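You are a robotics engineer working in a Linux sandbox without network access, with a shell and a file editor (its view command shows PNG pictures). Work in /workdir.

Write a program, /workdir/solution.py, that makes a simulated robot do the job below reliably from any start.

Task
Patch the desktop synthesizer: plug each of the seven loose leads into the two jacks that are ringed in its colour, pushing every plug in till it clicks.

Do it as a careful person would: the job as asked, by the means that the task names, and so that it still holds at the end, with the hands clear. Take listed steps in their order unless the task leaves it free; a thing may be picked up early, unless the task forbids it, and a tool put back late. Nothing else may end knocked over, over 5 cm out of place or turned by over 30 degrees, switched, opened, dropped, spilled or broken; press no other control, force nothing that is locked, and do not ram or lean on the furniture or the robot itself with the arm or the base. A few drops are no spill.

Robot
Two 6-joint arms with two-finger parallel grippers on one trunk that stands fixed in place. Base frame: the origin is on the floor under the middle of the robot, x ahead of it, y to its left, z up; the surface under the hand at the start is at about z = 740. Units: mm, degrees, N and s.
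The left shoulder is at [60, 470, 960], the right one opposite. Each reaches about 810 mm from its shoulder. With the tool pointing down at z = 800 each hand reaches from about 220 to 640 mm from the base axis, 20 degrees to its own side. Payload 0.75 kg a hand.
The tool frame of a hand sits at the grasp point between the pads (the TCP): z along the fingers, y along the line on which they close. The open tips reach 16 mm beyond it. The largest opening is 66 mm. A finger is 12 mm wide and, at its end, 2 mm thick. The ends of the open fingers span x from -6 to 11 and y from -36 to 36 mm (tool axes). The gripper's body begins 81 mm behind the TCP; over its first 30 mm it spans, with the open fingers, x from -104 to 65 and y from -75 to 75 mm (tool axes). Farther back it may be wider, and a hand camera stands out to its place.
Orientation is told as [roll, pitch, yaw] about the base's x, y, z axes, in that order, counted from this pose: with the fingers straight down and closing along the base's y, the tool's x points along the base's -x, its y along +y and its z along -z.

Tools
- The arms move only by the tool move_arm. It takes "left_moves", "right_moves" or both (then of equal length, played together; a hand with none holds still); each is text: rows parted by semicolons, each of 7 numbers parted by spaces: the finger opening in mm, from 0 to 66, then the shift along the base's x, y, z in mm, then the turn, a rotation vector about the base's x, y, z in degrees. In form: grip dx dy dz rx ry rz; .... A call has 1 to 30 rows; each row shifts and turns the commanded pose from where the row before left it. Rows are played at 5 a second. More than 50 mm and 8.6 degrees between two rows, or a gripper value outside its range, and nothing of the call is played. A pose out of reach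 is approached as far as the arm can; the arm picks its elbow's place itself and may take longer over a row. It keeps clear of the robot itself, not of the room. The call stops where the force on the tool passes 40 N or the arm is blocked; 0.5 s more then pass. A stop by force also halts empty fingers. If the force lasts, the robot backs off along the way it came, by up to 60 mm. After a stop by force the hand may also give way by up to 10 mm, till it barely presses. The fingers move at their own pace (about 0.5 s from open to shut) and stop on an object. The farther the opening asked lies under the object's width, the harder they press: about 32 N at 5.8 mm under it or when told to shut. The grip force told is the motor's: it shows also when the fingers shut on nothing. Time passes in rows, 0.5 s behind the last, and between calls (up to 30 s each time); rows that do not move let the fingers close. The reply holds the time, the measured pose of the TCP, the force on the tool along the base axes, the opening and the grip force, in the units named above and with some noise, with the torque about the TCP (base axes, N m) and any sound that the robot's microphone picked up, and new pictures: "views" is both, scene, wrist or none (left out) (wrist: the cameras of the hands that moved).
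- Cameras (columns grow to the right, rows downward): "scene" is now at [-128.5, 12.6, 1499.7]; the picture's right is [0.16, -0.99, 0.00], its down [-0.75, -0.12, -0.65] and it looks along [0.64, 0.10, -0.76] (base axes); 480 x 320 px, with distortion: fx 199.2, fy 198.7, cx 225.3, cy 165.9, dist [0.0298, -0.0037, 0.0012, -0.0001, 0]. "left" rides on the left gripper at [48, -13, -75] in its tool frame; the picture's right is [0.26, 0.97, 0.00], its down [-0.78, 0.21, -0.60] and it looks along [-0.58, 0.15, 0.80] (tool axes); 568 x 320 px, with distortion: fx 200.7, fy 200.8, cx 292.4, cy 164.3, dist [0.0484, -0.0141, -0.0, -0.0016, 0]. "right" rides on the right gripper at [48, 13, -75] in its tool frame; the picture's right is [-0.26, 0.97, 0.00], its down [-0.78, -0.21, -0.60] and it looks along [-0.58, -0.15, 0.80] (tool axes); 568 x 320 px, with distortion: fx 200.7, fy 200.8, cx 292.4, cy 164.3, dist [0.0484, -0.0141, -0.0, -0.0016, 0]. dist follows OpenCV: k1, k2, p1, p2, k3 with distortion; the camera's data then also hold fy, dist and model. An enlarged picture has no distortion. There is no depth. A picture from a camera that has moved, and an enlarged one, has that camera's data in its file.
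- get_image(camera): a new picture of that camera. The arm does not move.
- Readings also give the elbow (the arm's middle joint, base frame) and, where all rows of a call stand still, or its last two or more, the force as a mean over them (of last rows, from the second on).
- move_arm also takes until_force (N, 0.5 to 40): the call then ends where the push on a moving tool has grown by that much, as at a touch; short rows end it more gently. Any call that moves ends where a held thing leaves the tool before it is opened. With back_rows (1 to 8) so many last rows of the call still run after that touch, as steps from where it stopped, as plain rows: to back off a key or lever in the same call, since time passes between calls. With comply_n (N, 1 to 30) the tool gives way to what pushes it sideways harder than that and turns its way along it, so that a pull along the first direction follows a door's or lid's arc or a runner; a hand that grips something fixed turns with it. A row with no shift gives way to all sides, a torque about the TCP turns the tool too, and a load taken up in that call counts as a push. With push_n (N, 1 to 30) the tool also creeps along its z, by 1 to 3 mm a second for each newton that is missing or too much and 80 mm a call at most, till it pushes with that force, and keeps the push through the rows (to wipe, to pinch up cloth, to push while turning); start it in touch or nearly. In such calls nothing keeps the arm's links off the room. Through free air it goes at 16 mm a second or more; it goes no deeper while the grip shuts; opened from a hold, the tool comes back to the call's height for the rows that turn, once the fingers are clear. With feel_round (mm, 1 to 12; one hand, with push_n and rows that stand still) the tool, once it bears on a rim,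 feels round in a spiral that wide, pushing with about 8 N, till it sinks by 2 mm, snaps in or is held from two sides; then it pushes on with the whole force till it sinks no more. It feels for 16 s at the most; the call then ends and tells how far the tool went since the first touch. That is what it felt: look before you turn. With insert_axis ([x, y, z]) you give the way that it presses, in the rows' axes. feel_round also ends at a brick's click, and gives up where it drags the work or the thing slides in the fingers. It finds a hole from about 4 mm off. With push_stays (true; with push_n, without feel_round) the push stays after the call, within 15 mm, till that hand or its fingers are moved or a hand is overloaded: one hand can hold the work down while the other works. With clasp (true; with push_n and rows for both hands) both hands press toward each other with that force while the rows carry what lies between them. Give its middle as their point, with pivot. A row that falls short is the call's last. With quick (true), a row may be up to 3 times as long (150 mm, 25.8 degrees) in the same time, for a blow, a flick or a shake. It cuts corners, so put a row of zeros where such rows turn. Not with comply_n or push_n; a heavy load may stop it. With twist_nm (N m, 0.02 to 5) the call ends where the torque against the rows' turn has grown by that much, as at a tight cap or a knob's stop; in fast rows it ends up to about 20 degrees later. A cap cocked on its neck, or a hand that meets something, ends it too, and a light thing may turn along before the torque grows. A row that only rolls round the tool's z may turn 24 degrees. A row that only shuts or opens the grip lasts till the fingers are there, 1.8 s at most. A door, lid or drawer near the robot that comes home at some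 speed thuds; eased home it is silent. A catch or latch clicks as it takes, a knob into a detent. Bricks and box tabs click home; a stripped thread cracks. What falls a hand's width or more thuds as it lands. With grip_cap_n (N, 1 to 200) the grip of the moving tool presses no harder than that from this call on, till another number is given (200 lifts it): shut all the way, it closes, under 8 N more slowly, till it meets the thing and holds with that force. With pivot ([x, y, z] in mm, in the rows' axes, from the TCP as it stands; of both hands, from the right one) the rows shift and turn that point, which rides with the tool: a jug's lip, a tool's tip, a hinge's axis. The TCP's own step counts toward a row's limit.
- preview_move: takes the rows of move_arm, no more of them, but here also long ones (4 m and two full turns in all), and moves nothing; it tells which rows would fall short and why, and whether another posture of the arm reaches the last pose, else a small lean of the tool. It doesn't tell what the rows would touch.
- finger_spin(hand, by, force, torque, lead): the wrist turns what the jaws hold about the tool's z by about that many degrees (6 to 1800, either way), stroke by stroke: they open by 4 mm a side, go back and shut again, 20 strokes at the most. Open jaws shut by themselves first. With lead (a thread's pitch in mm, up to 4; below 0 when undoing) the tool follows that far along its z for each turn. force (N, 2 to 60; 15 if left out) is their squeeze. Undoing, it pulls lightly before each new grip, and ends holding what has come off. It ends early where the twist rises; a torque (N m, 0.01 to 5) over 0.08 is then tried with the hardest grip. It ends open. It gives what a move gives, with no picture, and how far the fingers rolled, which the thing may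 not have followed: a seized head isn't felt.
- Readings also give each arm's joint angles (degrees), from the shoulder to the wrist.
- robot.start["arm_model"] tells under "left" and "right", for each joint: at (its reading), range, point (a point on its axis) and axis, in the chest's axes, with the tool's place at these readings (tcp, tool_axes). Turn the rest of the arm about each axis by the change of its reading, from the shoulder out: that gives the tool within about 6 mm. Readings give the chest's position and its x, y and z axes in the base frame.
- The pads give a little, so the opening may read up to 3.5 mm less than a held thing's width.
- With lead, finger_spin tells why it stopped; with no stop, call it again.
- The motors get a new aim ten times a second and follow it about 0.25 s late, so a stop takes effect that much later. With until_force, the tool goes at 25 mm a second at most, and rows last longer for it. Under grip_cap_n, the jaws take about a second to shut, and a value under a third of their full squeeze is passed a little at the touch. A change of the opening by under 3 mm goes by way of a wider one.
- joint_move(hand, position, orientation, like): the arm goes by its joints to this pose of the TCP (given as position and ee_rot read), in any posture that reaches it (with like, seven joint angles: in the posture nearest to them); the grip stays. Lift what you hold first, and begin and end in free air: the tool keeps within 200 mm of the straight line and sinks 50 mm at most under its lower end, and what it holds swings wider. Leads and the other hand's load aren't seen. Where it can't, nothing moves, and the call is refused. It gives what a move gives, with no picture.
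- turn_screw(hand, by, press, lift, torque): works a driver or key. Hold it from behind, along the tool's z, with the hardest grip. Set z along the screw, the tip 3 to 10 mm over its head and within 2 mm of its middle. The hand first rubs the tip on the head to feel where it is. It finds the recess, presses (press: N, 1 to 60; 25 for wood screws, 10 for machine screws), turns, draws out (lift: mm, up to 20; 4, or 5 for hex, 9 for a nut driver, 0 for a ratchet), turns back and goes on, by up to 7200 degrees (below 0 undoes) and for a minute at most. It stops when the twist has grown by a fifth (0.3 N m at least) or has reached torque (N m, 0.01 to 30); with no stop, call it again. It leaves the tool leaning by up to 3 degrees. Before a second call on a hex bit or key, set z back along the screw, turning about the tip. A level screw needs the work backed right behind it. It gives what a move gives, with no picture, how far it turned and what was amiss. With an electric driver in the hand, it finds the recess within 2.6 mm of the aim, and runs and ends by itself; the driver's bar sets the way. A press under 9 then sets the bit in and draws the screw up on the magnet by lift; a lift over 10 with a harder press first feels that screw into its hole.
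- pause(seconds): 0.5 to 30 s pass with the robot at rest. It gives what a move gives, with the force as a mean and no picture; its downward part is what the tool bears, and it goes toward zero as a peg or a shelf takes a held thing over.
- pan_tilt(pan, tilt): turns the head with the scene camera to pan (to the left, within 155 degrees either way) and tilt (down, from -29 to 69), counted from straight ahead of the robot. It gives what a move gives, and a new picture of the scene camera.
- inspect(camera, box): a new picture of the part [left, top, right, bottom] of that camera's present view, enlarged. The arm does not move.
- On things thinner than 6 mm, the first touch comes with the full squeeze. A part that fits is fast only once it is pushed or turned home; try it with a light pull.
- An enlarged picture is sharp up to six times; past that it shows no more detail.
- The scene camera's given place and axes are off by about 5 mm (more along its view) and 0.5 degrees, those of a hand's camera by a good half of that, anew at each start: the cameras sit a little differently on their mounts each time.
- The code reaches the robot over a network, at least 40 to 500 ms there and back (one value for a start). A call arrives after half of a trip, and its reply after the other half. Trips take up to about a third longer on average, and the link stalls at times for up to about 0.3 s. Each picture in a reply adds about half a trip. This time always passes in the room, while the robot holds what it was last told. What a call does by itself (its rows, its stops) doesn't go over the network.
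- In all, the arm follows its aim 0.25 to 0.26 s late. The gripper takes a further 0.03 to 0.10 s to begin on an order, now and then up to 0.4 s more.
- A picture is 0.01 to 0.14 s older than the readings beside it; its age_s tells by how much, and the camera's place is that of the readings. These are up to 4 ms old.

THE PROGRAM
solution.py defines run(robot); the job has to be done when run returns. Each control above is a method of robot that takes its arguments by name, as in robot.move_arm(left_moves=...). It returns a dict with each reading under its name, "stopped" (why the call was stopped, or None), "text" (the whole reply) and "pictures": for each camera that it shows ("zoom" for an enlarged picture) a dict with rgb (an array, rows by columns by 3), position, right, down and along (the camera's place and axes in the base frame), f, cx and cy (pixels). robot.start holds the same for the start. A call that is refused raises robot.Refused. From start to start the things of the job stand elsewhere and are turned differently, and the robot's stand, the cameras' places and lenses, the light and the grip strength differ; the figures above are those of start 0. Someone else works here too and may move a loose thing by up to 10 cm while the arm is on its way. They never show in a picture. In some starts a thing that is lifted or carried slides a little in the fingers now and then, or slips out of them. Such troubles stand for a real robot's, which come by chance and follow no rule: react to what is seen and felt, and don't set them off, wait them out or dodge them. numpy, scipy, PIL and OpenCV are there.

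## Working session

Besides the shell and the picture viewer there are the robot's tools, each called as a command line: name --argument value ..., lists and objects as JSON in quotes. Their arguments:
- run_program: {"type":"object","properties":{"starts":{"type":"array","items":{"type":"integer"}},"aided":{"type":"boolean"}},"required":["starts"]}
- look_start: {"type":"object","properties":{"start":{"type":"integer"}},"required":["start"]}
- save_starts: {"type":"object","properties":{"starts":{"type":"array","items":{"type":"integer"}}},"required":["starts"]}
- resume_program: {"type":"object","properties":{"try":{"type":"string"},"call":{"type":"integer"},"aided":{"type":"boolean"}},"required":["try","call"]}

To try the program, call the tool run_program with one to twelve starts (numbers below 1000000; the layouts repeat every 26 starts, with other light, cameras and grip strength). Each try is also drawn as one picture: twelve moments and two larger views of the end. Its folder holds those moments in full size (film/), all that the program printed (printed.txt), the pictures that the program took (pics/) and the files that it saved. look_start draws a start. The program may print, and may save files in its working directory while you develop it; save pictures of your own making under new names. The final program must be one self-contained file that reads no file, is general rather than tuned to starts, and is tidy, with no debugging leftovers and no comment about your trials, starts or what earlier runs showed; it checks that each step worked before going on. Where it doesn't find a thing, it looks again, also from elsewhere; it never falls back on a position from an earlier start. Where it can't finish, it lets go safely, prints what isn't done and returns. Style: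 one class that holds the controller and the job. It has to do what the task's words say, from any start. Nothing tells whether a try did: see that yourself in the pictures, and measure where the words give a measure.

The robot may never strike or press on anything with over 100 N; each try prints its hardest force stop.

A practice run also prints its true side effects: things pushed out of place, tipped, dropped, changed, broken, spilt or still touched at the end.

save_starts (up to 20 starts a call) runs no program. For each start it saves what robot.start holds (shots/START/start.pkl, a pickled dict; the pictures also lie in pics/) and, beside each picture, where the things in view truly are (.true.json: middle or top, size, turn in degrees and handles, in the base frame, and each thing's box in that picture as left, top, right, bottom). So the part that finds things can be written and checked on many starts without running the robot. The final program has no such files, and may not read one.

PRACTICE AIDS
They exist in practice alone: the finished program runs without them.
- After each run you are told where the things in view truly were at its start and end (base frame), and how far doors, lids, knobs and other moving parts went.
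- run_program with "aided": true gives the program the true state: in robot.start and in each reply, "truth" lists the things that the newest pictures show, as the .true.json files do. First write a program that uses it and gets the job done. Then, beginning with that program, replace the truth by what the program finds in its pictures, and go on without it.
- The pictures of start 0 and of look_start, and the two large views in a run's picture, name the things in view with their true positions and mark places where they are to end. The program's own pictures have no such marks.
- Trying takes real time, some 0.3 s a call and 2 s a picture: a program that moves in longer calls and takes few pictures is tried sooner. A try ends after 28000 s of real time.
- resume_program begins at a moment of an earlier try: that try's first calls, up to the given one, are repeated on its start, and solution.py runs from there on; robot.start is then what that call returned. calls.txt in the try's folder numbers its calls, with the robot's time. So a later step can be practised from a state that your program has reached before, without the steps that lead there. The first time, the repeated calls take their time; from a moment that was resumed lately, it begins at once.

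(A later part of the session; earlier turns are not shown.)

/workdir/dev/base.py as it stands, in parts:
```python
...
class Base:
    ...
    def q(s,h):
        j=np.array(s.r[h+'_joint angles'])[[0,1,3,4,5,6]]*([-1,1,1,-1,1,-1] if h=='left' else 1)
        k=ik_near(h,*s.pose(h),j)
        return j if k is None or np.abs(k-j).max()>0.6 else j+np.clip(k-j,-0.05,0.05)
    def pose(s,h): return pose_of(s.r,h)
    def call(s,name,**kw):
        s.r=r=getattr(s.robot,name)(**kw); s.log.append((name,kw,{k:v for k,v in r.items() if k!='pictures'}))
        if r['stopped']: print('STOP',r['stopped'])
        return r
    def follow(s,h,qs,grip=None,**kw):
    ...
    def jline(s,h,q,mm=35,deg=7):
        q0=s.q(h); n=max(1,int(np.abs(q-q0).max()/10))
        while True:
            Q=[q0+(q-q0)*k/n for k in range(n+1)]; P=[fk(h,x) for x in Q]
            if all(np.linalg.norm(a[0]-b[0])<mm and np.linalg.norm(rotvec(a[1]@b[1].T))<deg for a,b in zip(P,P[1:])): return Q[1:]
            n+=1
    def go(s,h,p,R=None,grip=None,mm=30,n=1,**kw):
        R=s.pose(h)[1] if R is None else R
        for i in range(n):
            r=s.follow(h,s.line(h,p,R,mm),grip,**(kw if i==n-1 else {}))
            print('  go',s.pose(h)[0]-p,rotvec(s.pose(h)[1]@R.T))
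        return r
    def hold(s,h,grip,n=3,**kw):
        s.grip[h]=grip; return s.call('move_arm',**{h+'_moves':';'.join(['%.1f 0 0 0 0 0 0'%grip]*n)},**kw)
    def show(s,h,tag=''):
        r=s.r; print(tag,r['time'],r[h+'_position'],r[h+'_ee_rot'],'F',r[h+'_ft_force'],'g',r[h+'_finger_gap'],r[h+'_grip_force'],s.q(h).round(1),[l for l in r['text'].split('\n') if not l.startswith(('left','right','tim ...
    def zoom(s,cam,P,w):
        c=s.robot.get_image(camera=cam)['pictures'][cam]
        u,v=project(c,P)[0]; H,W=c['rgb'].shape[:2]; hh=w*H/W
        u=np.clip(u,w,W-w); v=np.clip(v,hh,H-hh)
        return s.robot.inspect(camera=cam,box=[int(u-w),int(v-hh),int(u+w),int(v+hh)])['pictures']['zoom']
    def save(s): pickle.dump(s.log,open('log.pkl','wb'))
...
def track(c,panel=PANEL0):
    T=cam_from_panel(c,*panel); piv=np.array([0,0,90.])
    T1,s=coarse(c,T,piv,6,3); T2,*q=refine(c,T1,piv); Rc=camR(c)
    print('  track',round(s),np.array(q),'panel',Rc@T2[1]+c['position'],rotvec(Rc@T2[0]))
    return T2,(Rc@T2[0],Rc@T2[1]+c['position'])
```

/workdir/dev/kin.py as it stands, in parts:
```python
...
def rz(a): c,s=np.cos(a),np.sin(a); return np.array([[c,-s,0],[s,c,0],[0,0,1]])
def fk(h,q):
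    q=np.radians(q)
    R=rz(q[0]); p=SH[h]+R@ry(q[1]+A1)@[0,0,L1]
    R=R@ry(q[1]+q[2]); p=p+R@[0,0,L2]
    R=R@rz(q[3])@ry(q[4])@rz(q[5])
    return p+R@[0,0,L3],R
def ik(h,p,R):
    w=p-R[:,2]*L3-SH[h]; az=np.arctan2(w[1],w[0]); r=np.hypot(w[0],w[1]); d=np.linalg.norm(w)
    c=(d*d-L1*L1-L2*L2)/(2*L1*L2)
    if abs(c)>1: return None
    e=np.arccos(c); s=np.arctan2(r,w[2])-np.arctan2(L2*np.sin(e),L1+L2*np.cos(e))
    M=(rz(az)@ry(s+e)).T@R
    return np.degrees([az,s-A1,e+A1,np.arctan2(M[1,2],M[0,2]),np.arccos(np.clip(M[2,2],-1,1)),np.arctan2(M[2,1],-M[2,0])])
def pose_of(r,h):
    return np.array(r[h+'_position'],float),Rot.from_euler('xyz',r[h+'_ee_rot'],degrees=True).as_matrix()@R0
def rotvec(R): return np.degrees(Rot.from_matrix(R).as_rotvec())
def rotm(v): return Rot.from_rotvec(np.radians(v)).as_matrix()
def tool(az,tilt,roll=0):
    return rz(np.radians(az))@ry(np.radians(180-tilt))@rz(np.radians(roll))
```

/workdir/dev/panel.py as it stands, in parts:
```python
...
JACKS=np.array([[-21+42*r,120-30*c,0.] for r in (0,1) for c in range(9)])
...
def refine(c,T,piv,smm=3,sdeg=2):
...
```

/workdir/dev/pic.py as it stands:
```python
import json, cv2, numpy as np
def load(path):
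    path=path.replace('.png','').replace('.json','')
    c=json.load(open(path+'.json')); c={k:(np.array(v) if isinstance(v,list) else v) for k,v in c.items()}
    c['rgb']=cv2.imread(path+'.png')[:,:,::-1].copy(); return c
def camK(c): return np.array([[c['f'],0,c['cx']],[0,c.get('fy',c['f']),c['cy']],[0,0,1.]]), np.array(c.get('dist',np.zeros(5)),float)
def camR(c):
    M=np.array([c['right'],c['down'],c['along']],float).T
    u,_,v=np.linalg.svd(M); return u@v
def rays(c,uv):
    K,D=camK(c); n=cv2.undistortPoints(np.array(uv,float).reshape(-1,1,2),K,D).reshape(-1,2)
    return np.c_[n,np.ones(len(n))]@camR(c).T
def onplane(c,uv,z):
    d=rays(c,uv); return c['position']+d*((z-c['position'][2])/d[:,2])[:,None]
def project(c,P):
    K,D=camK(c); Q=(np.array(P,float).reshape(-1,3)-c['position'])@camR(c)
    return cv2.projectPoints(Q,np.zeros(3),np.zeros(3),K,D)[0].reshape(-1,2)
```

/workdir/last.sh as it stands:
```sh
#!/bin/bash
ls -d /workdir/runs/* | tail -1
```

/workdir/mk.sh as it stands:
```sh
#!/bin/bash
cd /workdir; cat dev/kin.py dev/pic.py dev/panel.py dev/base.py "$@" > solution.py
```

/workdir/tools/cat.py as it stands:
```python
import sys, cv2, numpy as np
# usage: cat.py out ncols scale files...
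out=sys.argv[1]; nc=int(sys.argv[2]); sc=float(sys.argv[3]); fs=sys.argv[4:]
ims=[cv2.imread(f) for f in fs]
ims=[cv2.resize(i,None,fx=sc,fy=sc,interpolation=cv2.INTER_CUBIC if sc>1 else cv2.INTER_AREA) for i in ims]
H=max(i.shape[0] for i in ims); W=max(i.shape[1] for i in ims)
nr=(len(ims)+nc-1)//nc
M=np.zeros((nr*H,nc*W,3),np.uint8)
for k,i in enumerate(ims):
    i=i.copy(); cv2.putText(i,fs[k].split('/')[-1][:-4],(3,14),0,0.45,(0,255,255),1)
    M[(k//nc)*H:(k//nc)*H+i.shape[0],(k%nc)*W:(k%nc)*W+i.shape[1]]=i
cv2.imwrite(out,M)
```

View /workdir/tmp/a.png

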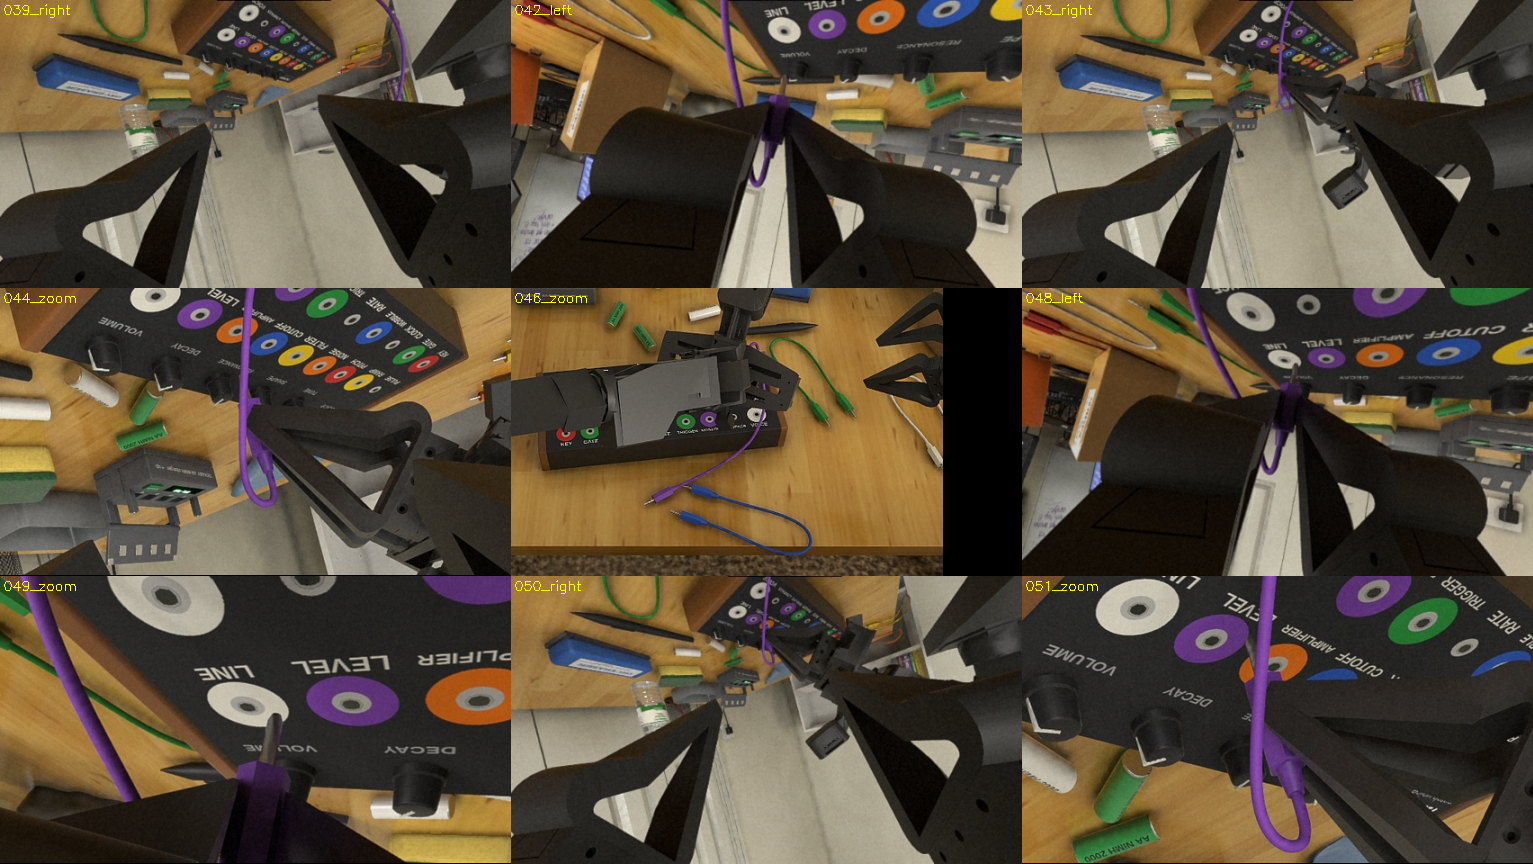

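```bash
cd /workdir; python3 - <<'E'
import cv2,numpy as np
P='runs/011_start0/pics/'
a=cv2.imread(P+'049_zoom.png'); b=cv2.imread(P+'051_zoom.png')
g=lambda x:(255*(x/255.)**0.6).astype(np.uint8)
a=cv2.resize(g(a[100:315,220:420]),None,fx=3,fy=3,interpolation=cv2.INTER_CUBIC); b=cv2.resize(g(b[30:245,170:350]),None,fx=3,fy=3,interpolation=cv2.INTER_CUBIC)
cv2.imwrite('tmp/b.png',np.hstack([a,b]))
E
```

```text
(no output)
```

View /workdir/tmp/b.png

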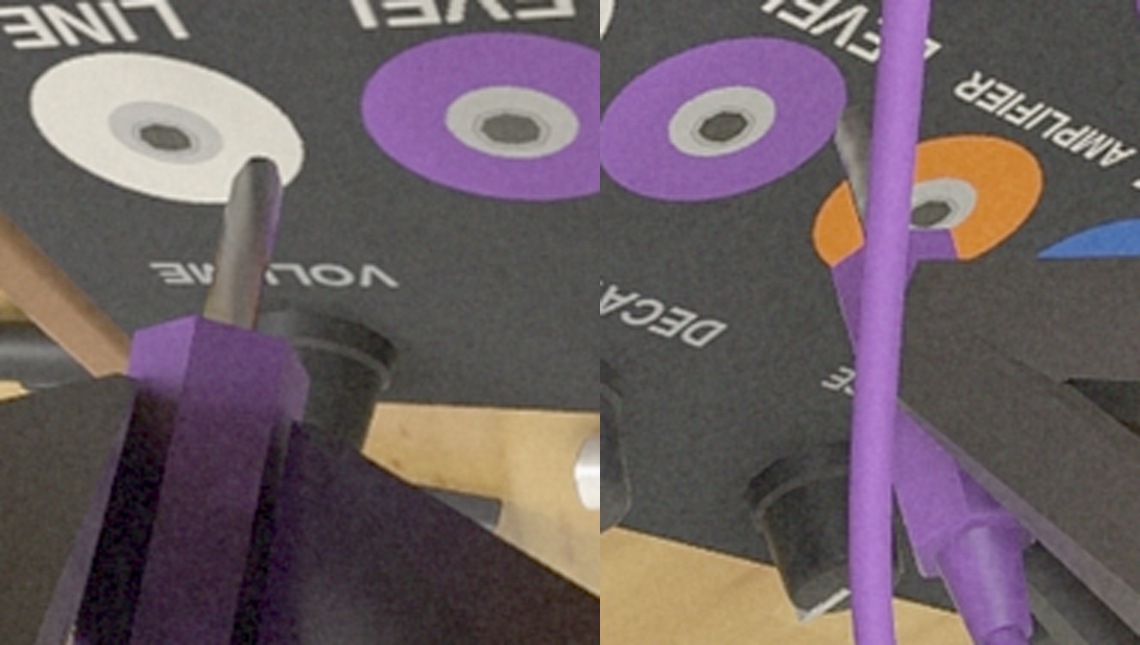

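```bash
cd /workdir; cat > tmp/an.py <<'E'
for f in ['kin','pic','panel','base']: exec(open(f'dev/{f}.py').read())
P='runs/011_start0/pics/'
cl=load(P+'049_zoom'); cr=load(P+'051_zoom')
Tl,pl=track(load(P+'048_left')); Tr,pr=track(load(P+'050_right'))
Tl2,*q=refine(cl,Tl,np.array([0,0,90.])); print(q,-Tl[0].T@Tl[1],-Tl2[0].T@Tl2[1]); Tr2,*q=refine(cr,Tr,np.array([0,0,90.])); print(q,-Tr[0].T@Tr[1],-Tr2[0].T@Tr2[1])
def ray(c,T,uv): return -T[0].T@T[1], T[0].T@np.array([(uv[0]-c['cx'])/c['f'],(uv[1]-c['cy'])/c['f'],1])
o1,a1=ray(cl,Tl2,(307,152.3)); _,b1=ray(cl,Tl2,(275,313))
o2,a2=ray(cr,Tr2,(253.3,64)); _,b2=ray(cr,Tr2,(305,241.7))
s=np.linalg.lstsq(np.c_[a1,-a2],o2-o1,rcond=None)[0]; tip=o1+a1*s[0]; print(tip,o2+a2*s[1],JACKS[16])
ax=np.cross(np.cross(a1,b1),np.cross(a2,b2)); ax/=np.linalg.norm(ax)*-np.sign(ax[2]); print(ax)
print('cam',Tl2[0]@tip+Tl2[1],Tl2[0]@ax)
log=pickle.load(open('runs/011_start0/log.pkl','rb')); p,R=pose_of(log[-1][2],'left')
print('tool',R.T@(camR(cl)@(Tl2[0]@tip+Tl2[1])+cl['position']-p),R.T@camR(cl)@Tl2[0]@ax)
E
python3 tmp/an.py
```

```text
  track 64 [282.     0.12  -0.08] panel [445.22   3.71 777.37] [0.62 1.39 8.14]
  track 85 [216.     0.15  -0.03] panel [453.7  -14.82 772.1 ] [-1.77 -0.72  5.19]
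[162, np.float64(0.08153870054035503), np.float64(-0.11623549591378347)] [-88.49 -58.5   63.91] [-88.39 -58.65  63.76]
[233, np.float64(0.07051121337559871), np.float64(-0.12354952085001988)] [-135.32 -304.08  157.01] [-136.   -303.51  156.64]
[  -0.27 -100.49   14.32] [  -0.46 -100.56   14.04] [ 21. -90.   0.]
[ 0.02 -0.01 -1.  ]
cam [  6.07 -40.68 101.33] [ 0.19 -0.98  0.11]
tool [23.23 -0.35 30.71] [0.74 0.   0.67]
```

```bash
cd /workdir; cat > dev/e6.py <<'E'
def run(robot):
    b=Base(robot); h='left'
    TIP=np.array([6.07,-40.68,101.33]); AX=np.array([0.19,-0.98,0.11]); AX/=np.linalg.norm(AX)
    panel=[(rz(np.radians(8)),np.array([445,3.7,777.4]))]
    def look():
        c=b.r['pictures'][h]; T,panel[0]=track(c,panel[0])
        tip=T[0].T@(TIP-T[1])-JACKS[16]; ax=T[0].T@AX
        print('  TIP',tip,np.degrees(ax[:2])); b.show(h)
        return tip,ax
    def step(tip,ax,goal,turn=True,**kw):
        p,R=b.pose(h); Rp=panel[0][0]; w=Rp@(tip+JACKS[16])+panel[0][1]
        dR=rotm(np.degrees(Rp@np.cross(ax,[0,0,-1.]))*turn)
        b.go(h,w+Rp@(np.array(goal)-tip)+dR@(p-w),dR@R,views='wrist',**kw)
    b.hold(h,0,1,views='wrist')
    for z in (10,5,3,3):
        step(*look(),[0,0,z])
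    robot.inspect(camera='left',box=[240,40,370,113])
    for z in (-1,-4,-8,-12,-16,-19,-22,-25):
        step(*look(),[0,0,z],turn=False,mm=4)
        if z in(-4,-16,-25): b.zoom('right',[475,-100,800],40)
    look()
    b.hold(h,20,3,views='wrist'); look()
    p,R=b.pose(h)
    b.go(h,p-R[:,2]*60,R,views='both'); b.zoom('right',[475,-100,800],80); b.zoom('scene',[400,-60,780],50)
    b.save()
E
./mk.sh dev/e6.py
```

```text
(no output)
```

resume_program --try "011_start0" --call 39

```text
start 0: the program ran to its end; ended at 79 s after 26 calls; force stops 0; side effects: voice is still touched; picture: runs/012_start0/film.png
truly, at the start (base frame, mm): red jack plug middle [489.0, -483.0, 745.0], turned -162.0 degrees; red jack plug middle [479.0, -442.0, 745.0], turned -123.0 degrees; yellow bay lead middle [266.0, 320.0, 727.0]; yellow jack plug middle [347.0, 301.0, 745.0], turned -32.0 degrees; yellow jack plug middle [330.0, 264.0, 745.0], turned 157.0 degrees; green bay lead middle [554.0, -202.0, 743.0]; green jack plug middle [482.0, -256.0, 745.0], turned -172.0 degrees; green jack plug middle [466.0, -219.0, 745.0], turned -166.0 degrees; blue bay lead middle [296.0, -128.0, 744.0]; blue jack plug middle [310.0, -40.0, 745.0], turned 30.0 degrees; blue jack plug middle [347.0, -54.0, 745.0], turned 44.0 degrees; purple bay lead middle [440.0, 190.0, 743.0]; purple jack plug middle [510.0, 245.0, 745.0], turned 2.0 degrees; purple jack plug middle [527.0, 209.0, 745.0], turned 14.0 degrees; orange bay lead middle [300.0, 429.0, 749.0]; orange jack plug middle [386.0, 405.0, 745.0], turned -62.0 degrees
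truly, at the end (base frame, mm): red bay lead middle [565.0, -430.0, 743.0]; red jack plug middle [489.0, -483.0, 745.0], turned -162.0 degrees; red jack plug middle [479.0, -442.0, 745.0], turned -123.0 degrees; yellow bay lead middle [266.0, 320.0, 727.0]; green bay lead middle [554.0, -202.0, 743.0]; green jack plug middle [482.0, -256.0, 745.0], turned -172.0 degrees; green jack plug middle [466.0, -219.0, 745.0], turned -166.0 degrees; blue bay lead middle [296.0, -128.0, 744.0]; blue jack plug middle [310.0, -40.0, 745.0], turned 30.0 degrees; blue jack plug middle [347.0, -54.0, 745.0], turned 60.0 degrees; purple bay lead middle [412.0, -112.0, 775.0]; purple jack plug middle [485.0, -118.0, 789.0], turned -105.0 degrees; purple jack plug middle [331.0, -5.0, 746.0], turned 99.0 degrees; orange bay lead middle [300.0, 429.0, 749.0]; white bay lead middle [485.0, -352.0, 743.0]; white jack plug middle [406.0, -394.0, 745.0], turned -168.0 degrees
truly, parts that move: desktop decay knob turns from 0 (shut) to 270 (open) degrees: 170 at the start, 170 to 170 on the way, 170 at the end; desktop resonance knob turns from 0 (shut) to 270 (open) degrees: 130 at the start, 130 to 130 on the way, 130 at the end; desktop volume knob turns from 0 (shut) to 270 (open) degrees: 210 at the start, 210 to 210 on the way, 210 at the end
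```

```bash
cd /workdir; L=$(./last.sh); grep -v track $L/out.txt; P=$L/pics;  python3 tools/cat.py tmp/a.png 3 0.9 $(ls $P/*zoom.png | sort | tail -n 6)
```

```text
  TIP [-21.33 -11.21  14.04] [ 1.36 -0.93]
 54.0 [453.1, -93.2, 828.1] [-0.1, -48.1, -25.2] F [-1.8, 3.5, 1.7] g 9.2 32.1 [-62.6  57.1  54.8  48.3  37.1 -69. ] []
  go [ 7.09  6.74 -2.29] [-0.03 -0.15  1.08]
  TIP [8.11 6.09 7.39] [0.24 0.03]
 55.1 [480.6, -72.8, 821.6] [0.0, -46.6, -24.2] F [-4.3, 9.0, 2.9] g 9.2 32.1 [-59.2  57.4  54.6  45.2  36.  -64.8] []
  go [-4.92 -4.38 -4.17] [ 0.44  0.26 -0.46]
  TIP [-4.15 -2.64  1.06] [-0.21  0.44]
 56.2 [468.6, -84.3, 815.2] [0.2, -46.0, -24.8] F [-7.0, 12.6, 2.5] g 9.2 31.7 [-60.7  59.1  52.2  44.2  37.5 -64.4] []
  go [-3.72 -2.54 -2.32] [-0.1   0.17 -0.54]
  TIP [-5.4 -2.9  0.3] [-0.22 -0.08]
 57.3 [468.5, -83.4, 814.7] [-0.4, -46.3, -24.9] F [7.1, -14.3, -4.6] g 9.2 32.2 [-60.5  58.5  53.7  44.9  36.  -65.1] []
  go [ 5.83  5.67 -2.39] [ 0.39 -0.03  0.58]
  TIP [6.62 5.4  0.3 ] [-0.04  0.35]
 58.6 [479.2, -74.2, 814.9] [0.4, -46.3, -24.9] F [7.9, -13.8, -4.8] g 9.2 31.8 [-59.3  58.2  54.4  45.1  35.8 -64.6] []
  go [-0.28 -2.04  6.62] [-0.67  0.19  0.18]
  TIP [-0.42 -2.52  5.79] [-0.16 -0.25]
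 60.4 [473.1, -82.5, 820.3] [-0.6, -46.4, -24.0] F [-5.6, 11.9, 2.5] g 9.2 32.0 [-60.2  58.5  52.6  44.2  37.  -64.4] []
  go [ 0.89 -1.93  3.47] [ 0.13 -0.72 -0.26]
  TIP [ 0.29 -1.91 -0.  ] [ 0.49 -0.26]
 61.9 [473.8, -81.8, 814.0] [0.0, -47.0, -24.7] F [-1.8, -2.3, 6.2] g 9.2 32.5 [-60.2  59.   53.2  46.2  35.9 -66.1] []
  go [ 1.15 -2.12  7.87] [-0.4  -0.7  -0.07]
  TIP [ 0.96 -2.53 -0.13] [ 1.08 -0.78]
 63.8 [474.2, -82.0, 813.9] [-0.1, -47.8, -24.7] F [-1.8, -0.6, 9.0] g 9.2 32.0 [-60.2  58.9  53.9  48.   35.2 -67.8] []
  go [ 2.   -1.98 11.61] [-0.92 -0.9  -0.32]
  TIP [ 1.3  -2.83 -0.28] [ 1.69 -1.79]
 65.5 [474.6, -81.5, 813.7] [-0.8, -49.0, -24.5] F [-0.4, -3.4, 12.0] g 9.2 31.9 [-60.2  58.4  55.6  50.9  33.5 -70.8] []
  go [ 4.25 -3.16 15.05] [-1.12 -0.92  0.04]
  TIP [ 3.18 -4.21 -0.65] [ 2.39 -3.01]
 67.2 [476.8, -81.9, 813.1] [-1.8, -50.3, -23.7] F [0.6, -2.8, 16.9] g 9.2 31.6 [-60.1  58.4  56.6  54.2  32.1 -74.4] []
  go [ 7.24 -4.17 17.33] [-1.53 -1.19  0.03]
  TIP [ 6.   -6.07 -1.4 ] [ 3.19 -4.67]
 69.6 [479.9, -82.2, 812.2] [-3.3, -52.0, -22.5] F [1.7, -4.0, 22.7] g 9.2 32.0 [-59.9  58.4  57.6  58.4  30.4 -79. ] []
  go [ 8.43 -4.7  19.21] [-1.6  -1.4   0.02]
  TIP [ 7.5  -7.16 -2.43] [ 4.19 -6.43]
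 71.7 [481.1, -81.6, 811.0] [-4.9, -53.9, -21.2] F [9.5, -11.5, 26.8] g 9.2 32.4 [-59.8  58.2  59.4  64.8  28.8 -85.8] []
  go [ 2.05 -1.95  8.48] [-0.29 -0.1   0.28]
  TIP [  0.34  -2.08 -16.34] [ 4.15 -6.73]
 74.0 [474.3, -77.4, 797.1] [-5.3, -54.1, -20.6] F [0.3, 2.0, 34.2] g 9.2 31.9 [-60.3  58.4  62.2  70.4  28.1 -92.8] []
  TIP [ -4.47  -6.24 -16.12] [ 4.39 -6.79]
 76.1 [469.8, -81.8, 797.6] [-4.9, -54.4, -22.0] F [0.7, -0.6, 33.1] g 19.9 0.2 [-60.8  58.4  62.2  71.2  27.7 -93. ] []
  go [ -8.75  11.84 -33.9 ] [2.28 2.2  0.78]
```

View /workdir/tmp/a.png

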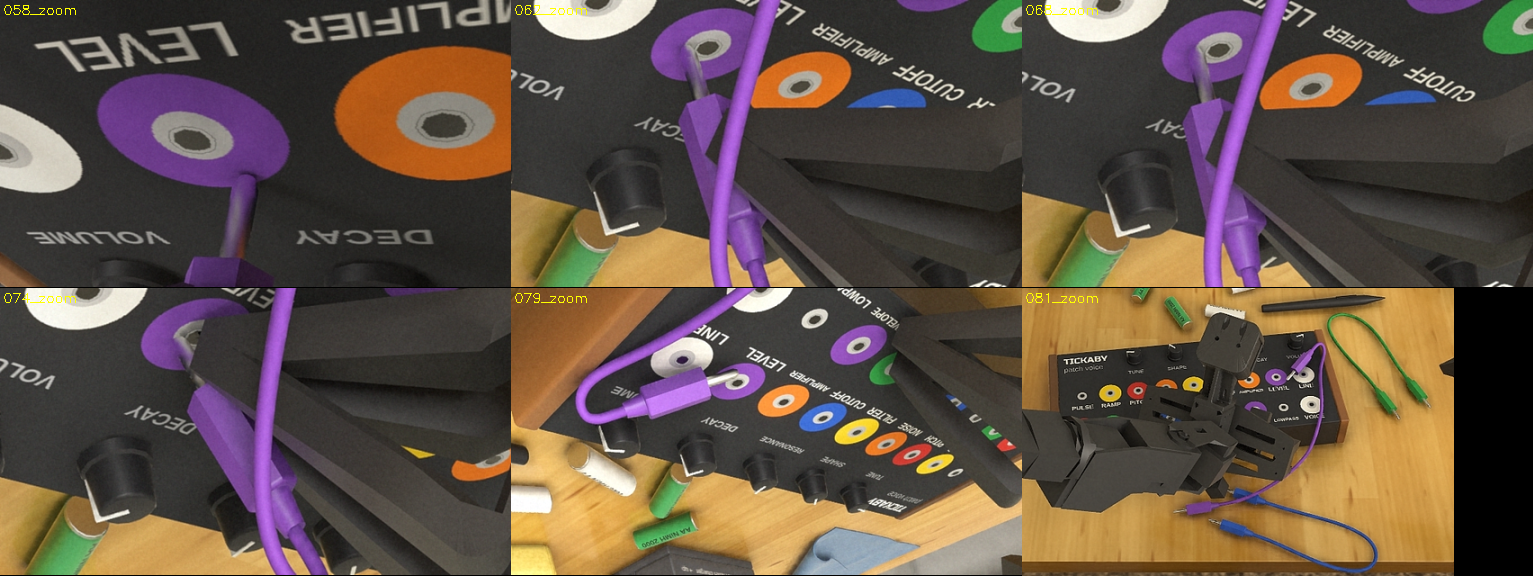

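```bash
cd /workdir; cat > dev/e7.py <<'E'
def run(robot):
    b=Base(robot); rng=np.random.default_rng(1); t0=time.time(); print(time.strftime('%T'))
    h='left'
    P=np.array([450,-60,900.]); R=tool(-30,48,0)
    b.go('right',[330,-400,1050])
    b.follow(h,b.jline(h,ik(h,P,R)))
    b.go(h,P,R,n=2)
    qc=b.q(h)+b.lag[h]
    data=[]
    for prof in ([1],[.5,1],[.45,.75,.92,1],[.33,.67,1]):
        E=[]
        for i in range(12):
            tgt=P+rng.normal(0,2,3); qt=ik(h,tgt,R); q=b.q(h); d=qt-q
            lag=np.clip(qc-q,-b.LAG*1.2,b.LAG*1.2); qc=q+lag
            qn=np.where(np.abs(d)>0.04,qt+np.sign(d)*b.LAG,qc)
            prev=fk(h,qc); rows=[]
            for f in prof:
                p,Rr=fk(h,qc+(qn-qc)*f); rows.append('66 %.4f %.4f %.4f %.4f %.4f %.4f'%(*(p-prev[0]),*rotvec(Rr@prev[1].T))); prev=(p,Rr)
            b.call('move_arm',left_moves=';'.join(rows)); data.append((len(prof),q,qc,qt,qn,b.q(h),b.r[h+'_ft_force'],b.r[h+'_wrist_torque'])); qc=qn
            E.append(np.r_[b.pose(h)[0]-tgt,(b.q(h)-qt)*np.sign(d)])
        E=np.array(E); print(prof,'rms',np.sqrt((E[:,:3]**2).mean(0)),'over',E[:,3:].mean(0),'sd',E[:,3:].std(0))
    pickle.dump(data,open('data.pkl','wb')); print(time.strftime('%T'),time.time()-t0,b.r['time'])
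E
./mk.sh dev/e7.py
```

```text
(no output)
```

run_program --starts '[0,1,2]'

```text
start 0: the program ran to its end; ended at 62 s after 52 calls; force stops 0; side effects: none; picture: runs/013_start0/film.png
truly, at the start (base frame, mm): red jack plug middle [489.0, -483.0, 745.0], turned -162.0 degrees; red jack plug middle [479.0, -442.0, 745.0], turned -123.0 degrees; yellow bay lead middle [266.0, 320.0, 727.0]; yellow jack plug middle [347.0, 301.0, 745.0], turned -32.0 degrees; yellow jack plug middle [330.0, 264.0, 745.0], turned 157.0 degrees; green bay lead middle [554.0, -202.0, 743.0]; green jack plug middle [482.0, -256.0, 745.0], turned -172.0 degrees; green jack plug middle [466.0, -219.0, 745.0], turned -166.0 degrees; blue bay lead middle [296.0, -128.0, 744.0]; blue jack plug middle [310.0, -40.0, 745.0], turned 30.0 degrees; blue jack plug middle [347.0, -54.0, 745.0], turned 44.0 degrees; purple bay lead middle [440.0, 190.0, 743.0]; purple jack plug middle [510.0, 245.0, 745.0], turned 2.0 degrees; purple jack plug middle [527.0, 209.0, 745.0], turned 14.0 degrees; orange bay lead middle [300.0, 429.0, 749.0]; orange jack plug middle [386.0, 405.0, 745.0], turned -62.0 degrees
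truly, at the end (base frame, mm): red bay lead middle [565.0, -430.0, 743.0]; red jack plug middle [489.0, -483.0, 745.0], turned -162.0 degrees; red jack plug middle [479.0, -442.0, 745.0], turned -123.0 degrees; yellow bay lead middle [266.0, 320.0, 727.0]; yellow jack plug middle [347.0, 301.0, 745.0], turned -32.0 degrees; yellow jack plug middle [330.0, 264.0, 745.0], turned 157.0 degrees; green bay lead middle [554.0, -202.0, 743.0]; green jack plug middle [482.0, -256.0, 745.0], turned -172.0 degrees; green jack plug middle [466.0, -219.0, 745.0], turned -166.0 degrees; blue bay lead middle [296.0, -128.0, 744.0]; blue jack plug middle [310.0, -40.0, 745.0], turned 30.0 degrees; blue jack plug middle [347.0, -54.0, 745.0], turned 44.0 degrees; purple bay lead middle [440.0, 190.0, 743.0]; purple jack plug middle [510.0, 245.0, 745.0], turned 2.0 degrees; purple jack plug middle [527.0, 209.0, 745.0], turned 14.0 degrees; orange bay lead middle [300.0, 429.0, 749.0]

start 1: the program ran to its end; ended at 60 s after 52 calls; force stops 0; side effects: none; picture: runs/013_start1/film.png
truly, at the start (base frame, mm): red bay lead middle [436.0, -456.0, 744.0]; red jack plug middle [373.0, -521.0, 745.0], turned 176.0 degrees; red jack plug middle [351.0, -487.0, 745.0], turned -170.0 degrees; yellow bay lead middle [395.0, 304.0, 750.0]; yellow jack plug middle [484.0, 293.0, 745.0], turned -52.0 degrees; yellow jack plug middle [470.0, 255.0, 745.0], turned -50.0 degrees; green bay lead middle [479.0, -284.0, 750.0]; green jack plug middle [389.0, -281.0, 745.0], turned 132.0 degrees; green jack plug middle [400.0, -243.0, 745.0], turned 133.0 degrees; blue bay lead middle [253.0, -147.0, 744.0]; blue jack plug middle [270.0, -59.0, 745.0],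 turned 28.0 degrees; blue jack plug middle [307.0, -75.0, 745.0], turned 42.0 degrees; purple bay lead middle [331.0, 216.0, 743.0]; purple jack plug middle [420.0, 208.0, 745.0], turned -40.0 degrees; purple jack plug middle [408.0, 170.0, 745.0], turned -29.0 degrees; orange bay lead middle [270.0, 332.0, 750.0]
truly, at the end (base frame, mm): red bay lead middle [436.0, -456.0, 744.0]; red jack plug middle [373.0, -521.0, 745.0], turned 176.0 degrees; red jack plug middle [351.0, -487.0, 745.0], turned -170.0 degrees; yellow bay lead middle [395.0, 304.0, 750.0]; yellow jack plug middle [484.0, 293.0, 745.0], turned -52.0 degrees; yellow jack plug middle [470.0, 255.0, 745.0], turned -50.0 degrees; green bay lead middle [479.0, -284.0, 750.0]; green jack plug middle [389.0, -281.0, 745.0], turned 132.0 degrees; green jack plug middle [400.0, -243.0, 745.0], turned 133.0 degrees; blue bay lead middle [253.0, -147.0, 744.0]; blue jack plug middle [270.0, -59.0, 745.0], turned 28.0 degrees; blue jack plug middle [307.0, -75.0, 745.0], turned 42.0 degrees; purple bay lead middle [331.0, 216.0, 743.0]; purple jack plug middle [420.0, 208.0, 745.0], turned -40.0 degrees; purple jack plug middle [408.0, 170.0, 745.0], turned -29.0 degrees; orange bay lead middle [270.0, 332.0, 750.0]

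start 2: the program ran to its end; ended at 73 s after 52 calls; force stops 0; side effects: none; picture: runs/013_start2/film.png
truly, at the start (base frame, mm): red bay lead middle [447.0, -423.0, 744.0]; red jack plug middle [362.0, -452.0, 745.0], turned 149.0 degrees; red jack plug middle [358.0, -412.0, 745.0], turned 162.0 degrees; yellow bay lead middle [282.0, 311.0, 747.0]; yellow jack plug middle [363.0, 351.0, 745.0], turned -24.0 degrees; yellow jack plug middle [372.0, 312.0, 745.0], turned -39.0 degrees; green bay lead middle [444.0, -195.0, 750.0]; green jack plug middle [355.0, -186.0, 745.0], turned 128.0 degrees; green jack plug middle [368.0, -148.0, 745.0], turned 130.0 degrees; blue bay lead middle [383.0, -6.0, 744.0]; blue jack plug middle [332.0, 68.0, 745.0], turned 74.0 degrees; blue jack plug middle [369.0, 83.0, 745.0], turned 88.0 degrees; purple bay lead middle [395.0, 217.0, 743.0]; purple jack plug middle [470.0, 267.0, 745.0], turned -1.0 degrees; purple jack plug middle [484.0, 230.0, 745.0], turned 11.0 degrees; orange bay lead middle [385.0, 349.0, 744.0]
truly, at the end (base frame, mm): red bay lead middle [447.0, -423.0, 744.0]; red jack plug middle [362.0, -452.0, 745.0], turned 149.0 degrees; red jack plug middle [358.0, -412.0, 745.0], turned 162.0 degrees; yellow bay lead middle [282.0, 311.0, 747.0]; yellow jack plug middle [363.0, 351.0, 745.0], turned -24.0 degrees; yellow jack plug middle [372.0, 312.0, 745.0], turned -39.0 degrees; green bay lead middle [444.0, -195.0, 750.0]; green jack plug middle [355.0, -186.0, 745.0], turned 128.0 degrees; green jack plug middle [368.0, -148.0, 745.0], turned 130.0 degrees; blue bay lead middle [383.0, -6.0, 744.0]; blue jack plug middle [332.0, 68.0, 745.0], turned 74.0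 degrees; blue jack plug middle [369.0, 83.0, 745.0], turned 88.0 degrees; purple bay lead middle [395.0, 217.0, 743.0]; purple jack plug middle [470.0, 267.0, 745.0], turned -1.0 degrees; purple jack plug middle [484.0, 230.0, 745.0], turned 11.0 degrees; orange bay lead middle [385.0, 349.0, 744.0]
```

```bash
cd /workdir; for d in $(ls -d runs/* | tail -3); do echo $d; grep -v ' go' $d/out.txt; done
```

```text
runs/013_start0
16:30:02
[1] rms [1.29 0.91 1.92] over [-0.01 -0.24 -0.25 -0.04  0.06 -0.03] sd [0.12 0.16 0.31 0.45 0.32 0.41]
[0.5, 1] rms [1.22 0.99 2.42] over [-0.03 -0.14  0.06  0.16  0.09  0.1 ] sd [0.1  0.09 0.34 0.57 0.27 0.58]
[0.45, 0.75, 0.92, 1] rms [1.23 1.38 2.56] over [-0.04 -0.21  0.    0.28  0.14  0.23] sd [0.13 0.21 0.35 0.45 0.2  0.55]
[0.33, 0.67, 1] rms [0.82 0.97 2.26] over [-0.02 -0.2  -0.06  0.    0.05 -0.22] sd [0.07 0.21 0.36 0.37 0.2  0.32]
16:32:12 129.59845495224 61.9
runs/013_start1
16:29:58
[1] rms [1.4  1.24 2.6 ] over [-0.08 -0.23 -0.23  0.05 -0.09 -0.02] sd [0.12 0.25 0.16 0.28 0.21 0.31]
[0.5, 1] rms [1.24 1.12 2.19] over [-0.07 -0.09 -0.04  0.19 -0.02  0.05] sd [0.13 0.27 0.33 0.28 0.19 0.38]
[0.45, 0.75, 0.92, 1] rms [1.06 1.22 2.62] over [-0.06 -0.22 -0.21 -0.03  0.11 -0.19] sd [0.08 0.33 0.29 0.32 0.26 0.49]
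[0.33, 0.67, 1] rms [1.02 1.35 2.9 ] over [-0.05 -0.23 -0.16 -0.11 -0.06 -0.04] sd [0.08 0.21 0.4  0.4  0.21 0.51]
16:32:06 127.83183312416077 60.1
runs/013_start2
16:29:59
[1] rms [1.29 1.3  2.08] over [-0.1  -0.24 -0.26  0.31  0.01  0.02] sd [0.08 0.18 0.34 0.42 0.36 0.46]
[0.5, 1] rms [0.88 1.36 1.26] over [-0.02 -0.13 -0.07  0.03  0.01 -0.22] sd [0.12 0.14 0.31 0.41 0.24 0.26]
[0.45, 0.75, 0.92, 1] rms [0.86 1.34 1.56] over [-0.05 -0.24 -0.29  0.24 -0.04 -0.02] sd [0.08 0.2  0.25 0.32 0.19 0.24]
[0.33, 0.67, 1] rms [1.13 1.5  2.64] over [-0.06 -0.24 -0.23  0.16 -0.07 -0.04] sd [0.09 0.21 0.48 0.59 0.32 0.62]
16:32:31 151.18124055862427 73.2
```

```bash
cd /workdir; cat > tmp/an.py <<'E'
for f in ['kin','pic','panel','base']: exec(open(f'dev/{f}.py').read())
def J(q):
    p,R=fk('left',q); M=np.zeros((6,6))
    for j in range(6):
        d=np.zeros(6); d[j]=1e-3; p2,R2=fk('left',q+d)
        M[:3,j]=(p2-p)/1000/np.radians(1e-3); M[3:,j]=rotvec(R2@R.T)/1e-3
    return M
import PIL.Image
im=np.full((3*300,3*500,3),255,np.uint8)
for k in range(3):
    D=pickle.load(open(f'runs/013_start{k}/data.pkl','rb'))
    # true cumulative command in Cartesian space
    p,R=fk('left',D[0][2]); QC=[];QM=[];TAU=[]
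    for n,q,qc,qt,qn,qm,F,T in D:
        a,A=fk('left',qc); b,B=fk('left',qn); p=p+b-a; R=B@A.T@R
        QC.append(ik('left',p,R)); QM.append(qm); TAU.append(J(qm).T@np.r_[F,T])
    QC=np.array(QC);QM=np.array(QM);TAU=np.array(TAU); L=QC-QM
    mv=np.r_[np.zeros((1,6)),np.diff(QM,axis=0)]
    print('start',k)
    for j in range(6):
        up=mv[:,j]>0.12; dn=mv[:,j]<-0.12
        A=np.c_[L[:,j],np.ones(len(L))]; c=np.linalg.lstsq(A,TAU[:,j],rcond=None)[0]
        print(j,'lag up %.2f+-%.2f dn %.2f+-%.2f  half %.2f| tau slope %.2f resid %.2f'%(L[up,j].mean(),L[up,j].std(),L[dn,j].mean(),L[dn,j].std(),(L[up,j].mean()-L[dn,j].mean())/2,c[0],(A@c-TAU[:,j]).std()))
    for j in range(3):
        m=QM[:,j].mean(); o=L[:,j].mean()
        for X,col in ((QC[:,j]-o,(0,0,255)),(QM[:,j],(0,0,0))):
            pts=np.c_[j*500+10+np.arange(len(X))*10,k*300+150-(X-m)*[120,70,45][j]].astype(np.int32); cv2.polylines(im,[pts],False,col,1)
cv2.imwrite('tmp/a.png',im)
E
python3 tmp/an.py
```

```text
start 0
0 lag up 0.21+-0.10 dn -0.33+-0.06  half 0.27| tau slope -1.42 resid 0.96
1 lag up 1.08+-0.11 dn -0.63+-0.11  half 0.86| tau slope -1.11 resid 0.73
2 lag up 0.00+-0.30 dn -0.81+-0.39  half 0.41| tau slope -2.81 resid 1.08
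3 lag up -0.01+-0.39 dn 0.01+-0.40  half -0.01| tau slope 0.07 resid 0.18
4 lag up 0.38+-0.21 dn 0.34+-0.19  half 0.02| tau slope 1.69 resid 1.27
5 lag up 0.22+-0.41 dn 0.10+-0.36  half 0.06| tau slope -0.01 resid 0.04
start 1
0 lag up 0.01+-0.03 dn -0.62+-0.04  half 0.32| tau slope -1.31 resid 0.95
1 lag up 1.33+-0.11 dn -0.55+-0.08  half 0.94| tau slope -1.18 resid 0.68
2 lag up 0.50+-0.24 dn -0.54+-0.23  half 0.52| tau slope -3.07 resid 0.77
3 lag up 0.27+-0.27 dn 0.10+-0.33  half 0.08| tau slope 0.17 resid 0.20
4 lag up 0.34+-0.23 dn 0.17+-0.20  half 0.08| tau slope 2.98 resid 1.25
5 lag up -0.47+-0.43 dn -0.82+-0.37  half 0.17| tau slope -0.08 resid 0.04
start 2
0 lag up 0.41+-0.06 dn -0.25+-0.06  half 0.33| tau slope -1.41 resid 1.06
1 lag up 0.55+-0.12 dn -1.23+-0.10  half 0.89| tau slope -0.88 resid 0.57
2 lag up 0.47+-0.42 dn -0.49+-0.35  half 0.48| tau slope -3.16 resid 0.94
3 lag up -0.40+-0.23 dn -0.32+-0.34  half -0.04| tau slope 0.10 resid 0.19
4 lag up 0.19+-0.28 dn 0.04+-0.20  half 0.08| tau slope 0.86 resid 1.53
5 lag up 0.61+-0.43 dn 0.45+-0.24  half 0.08| tau slope -0.00 resid 0.04
```

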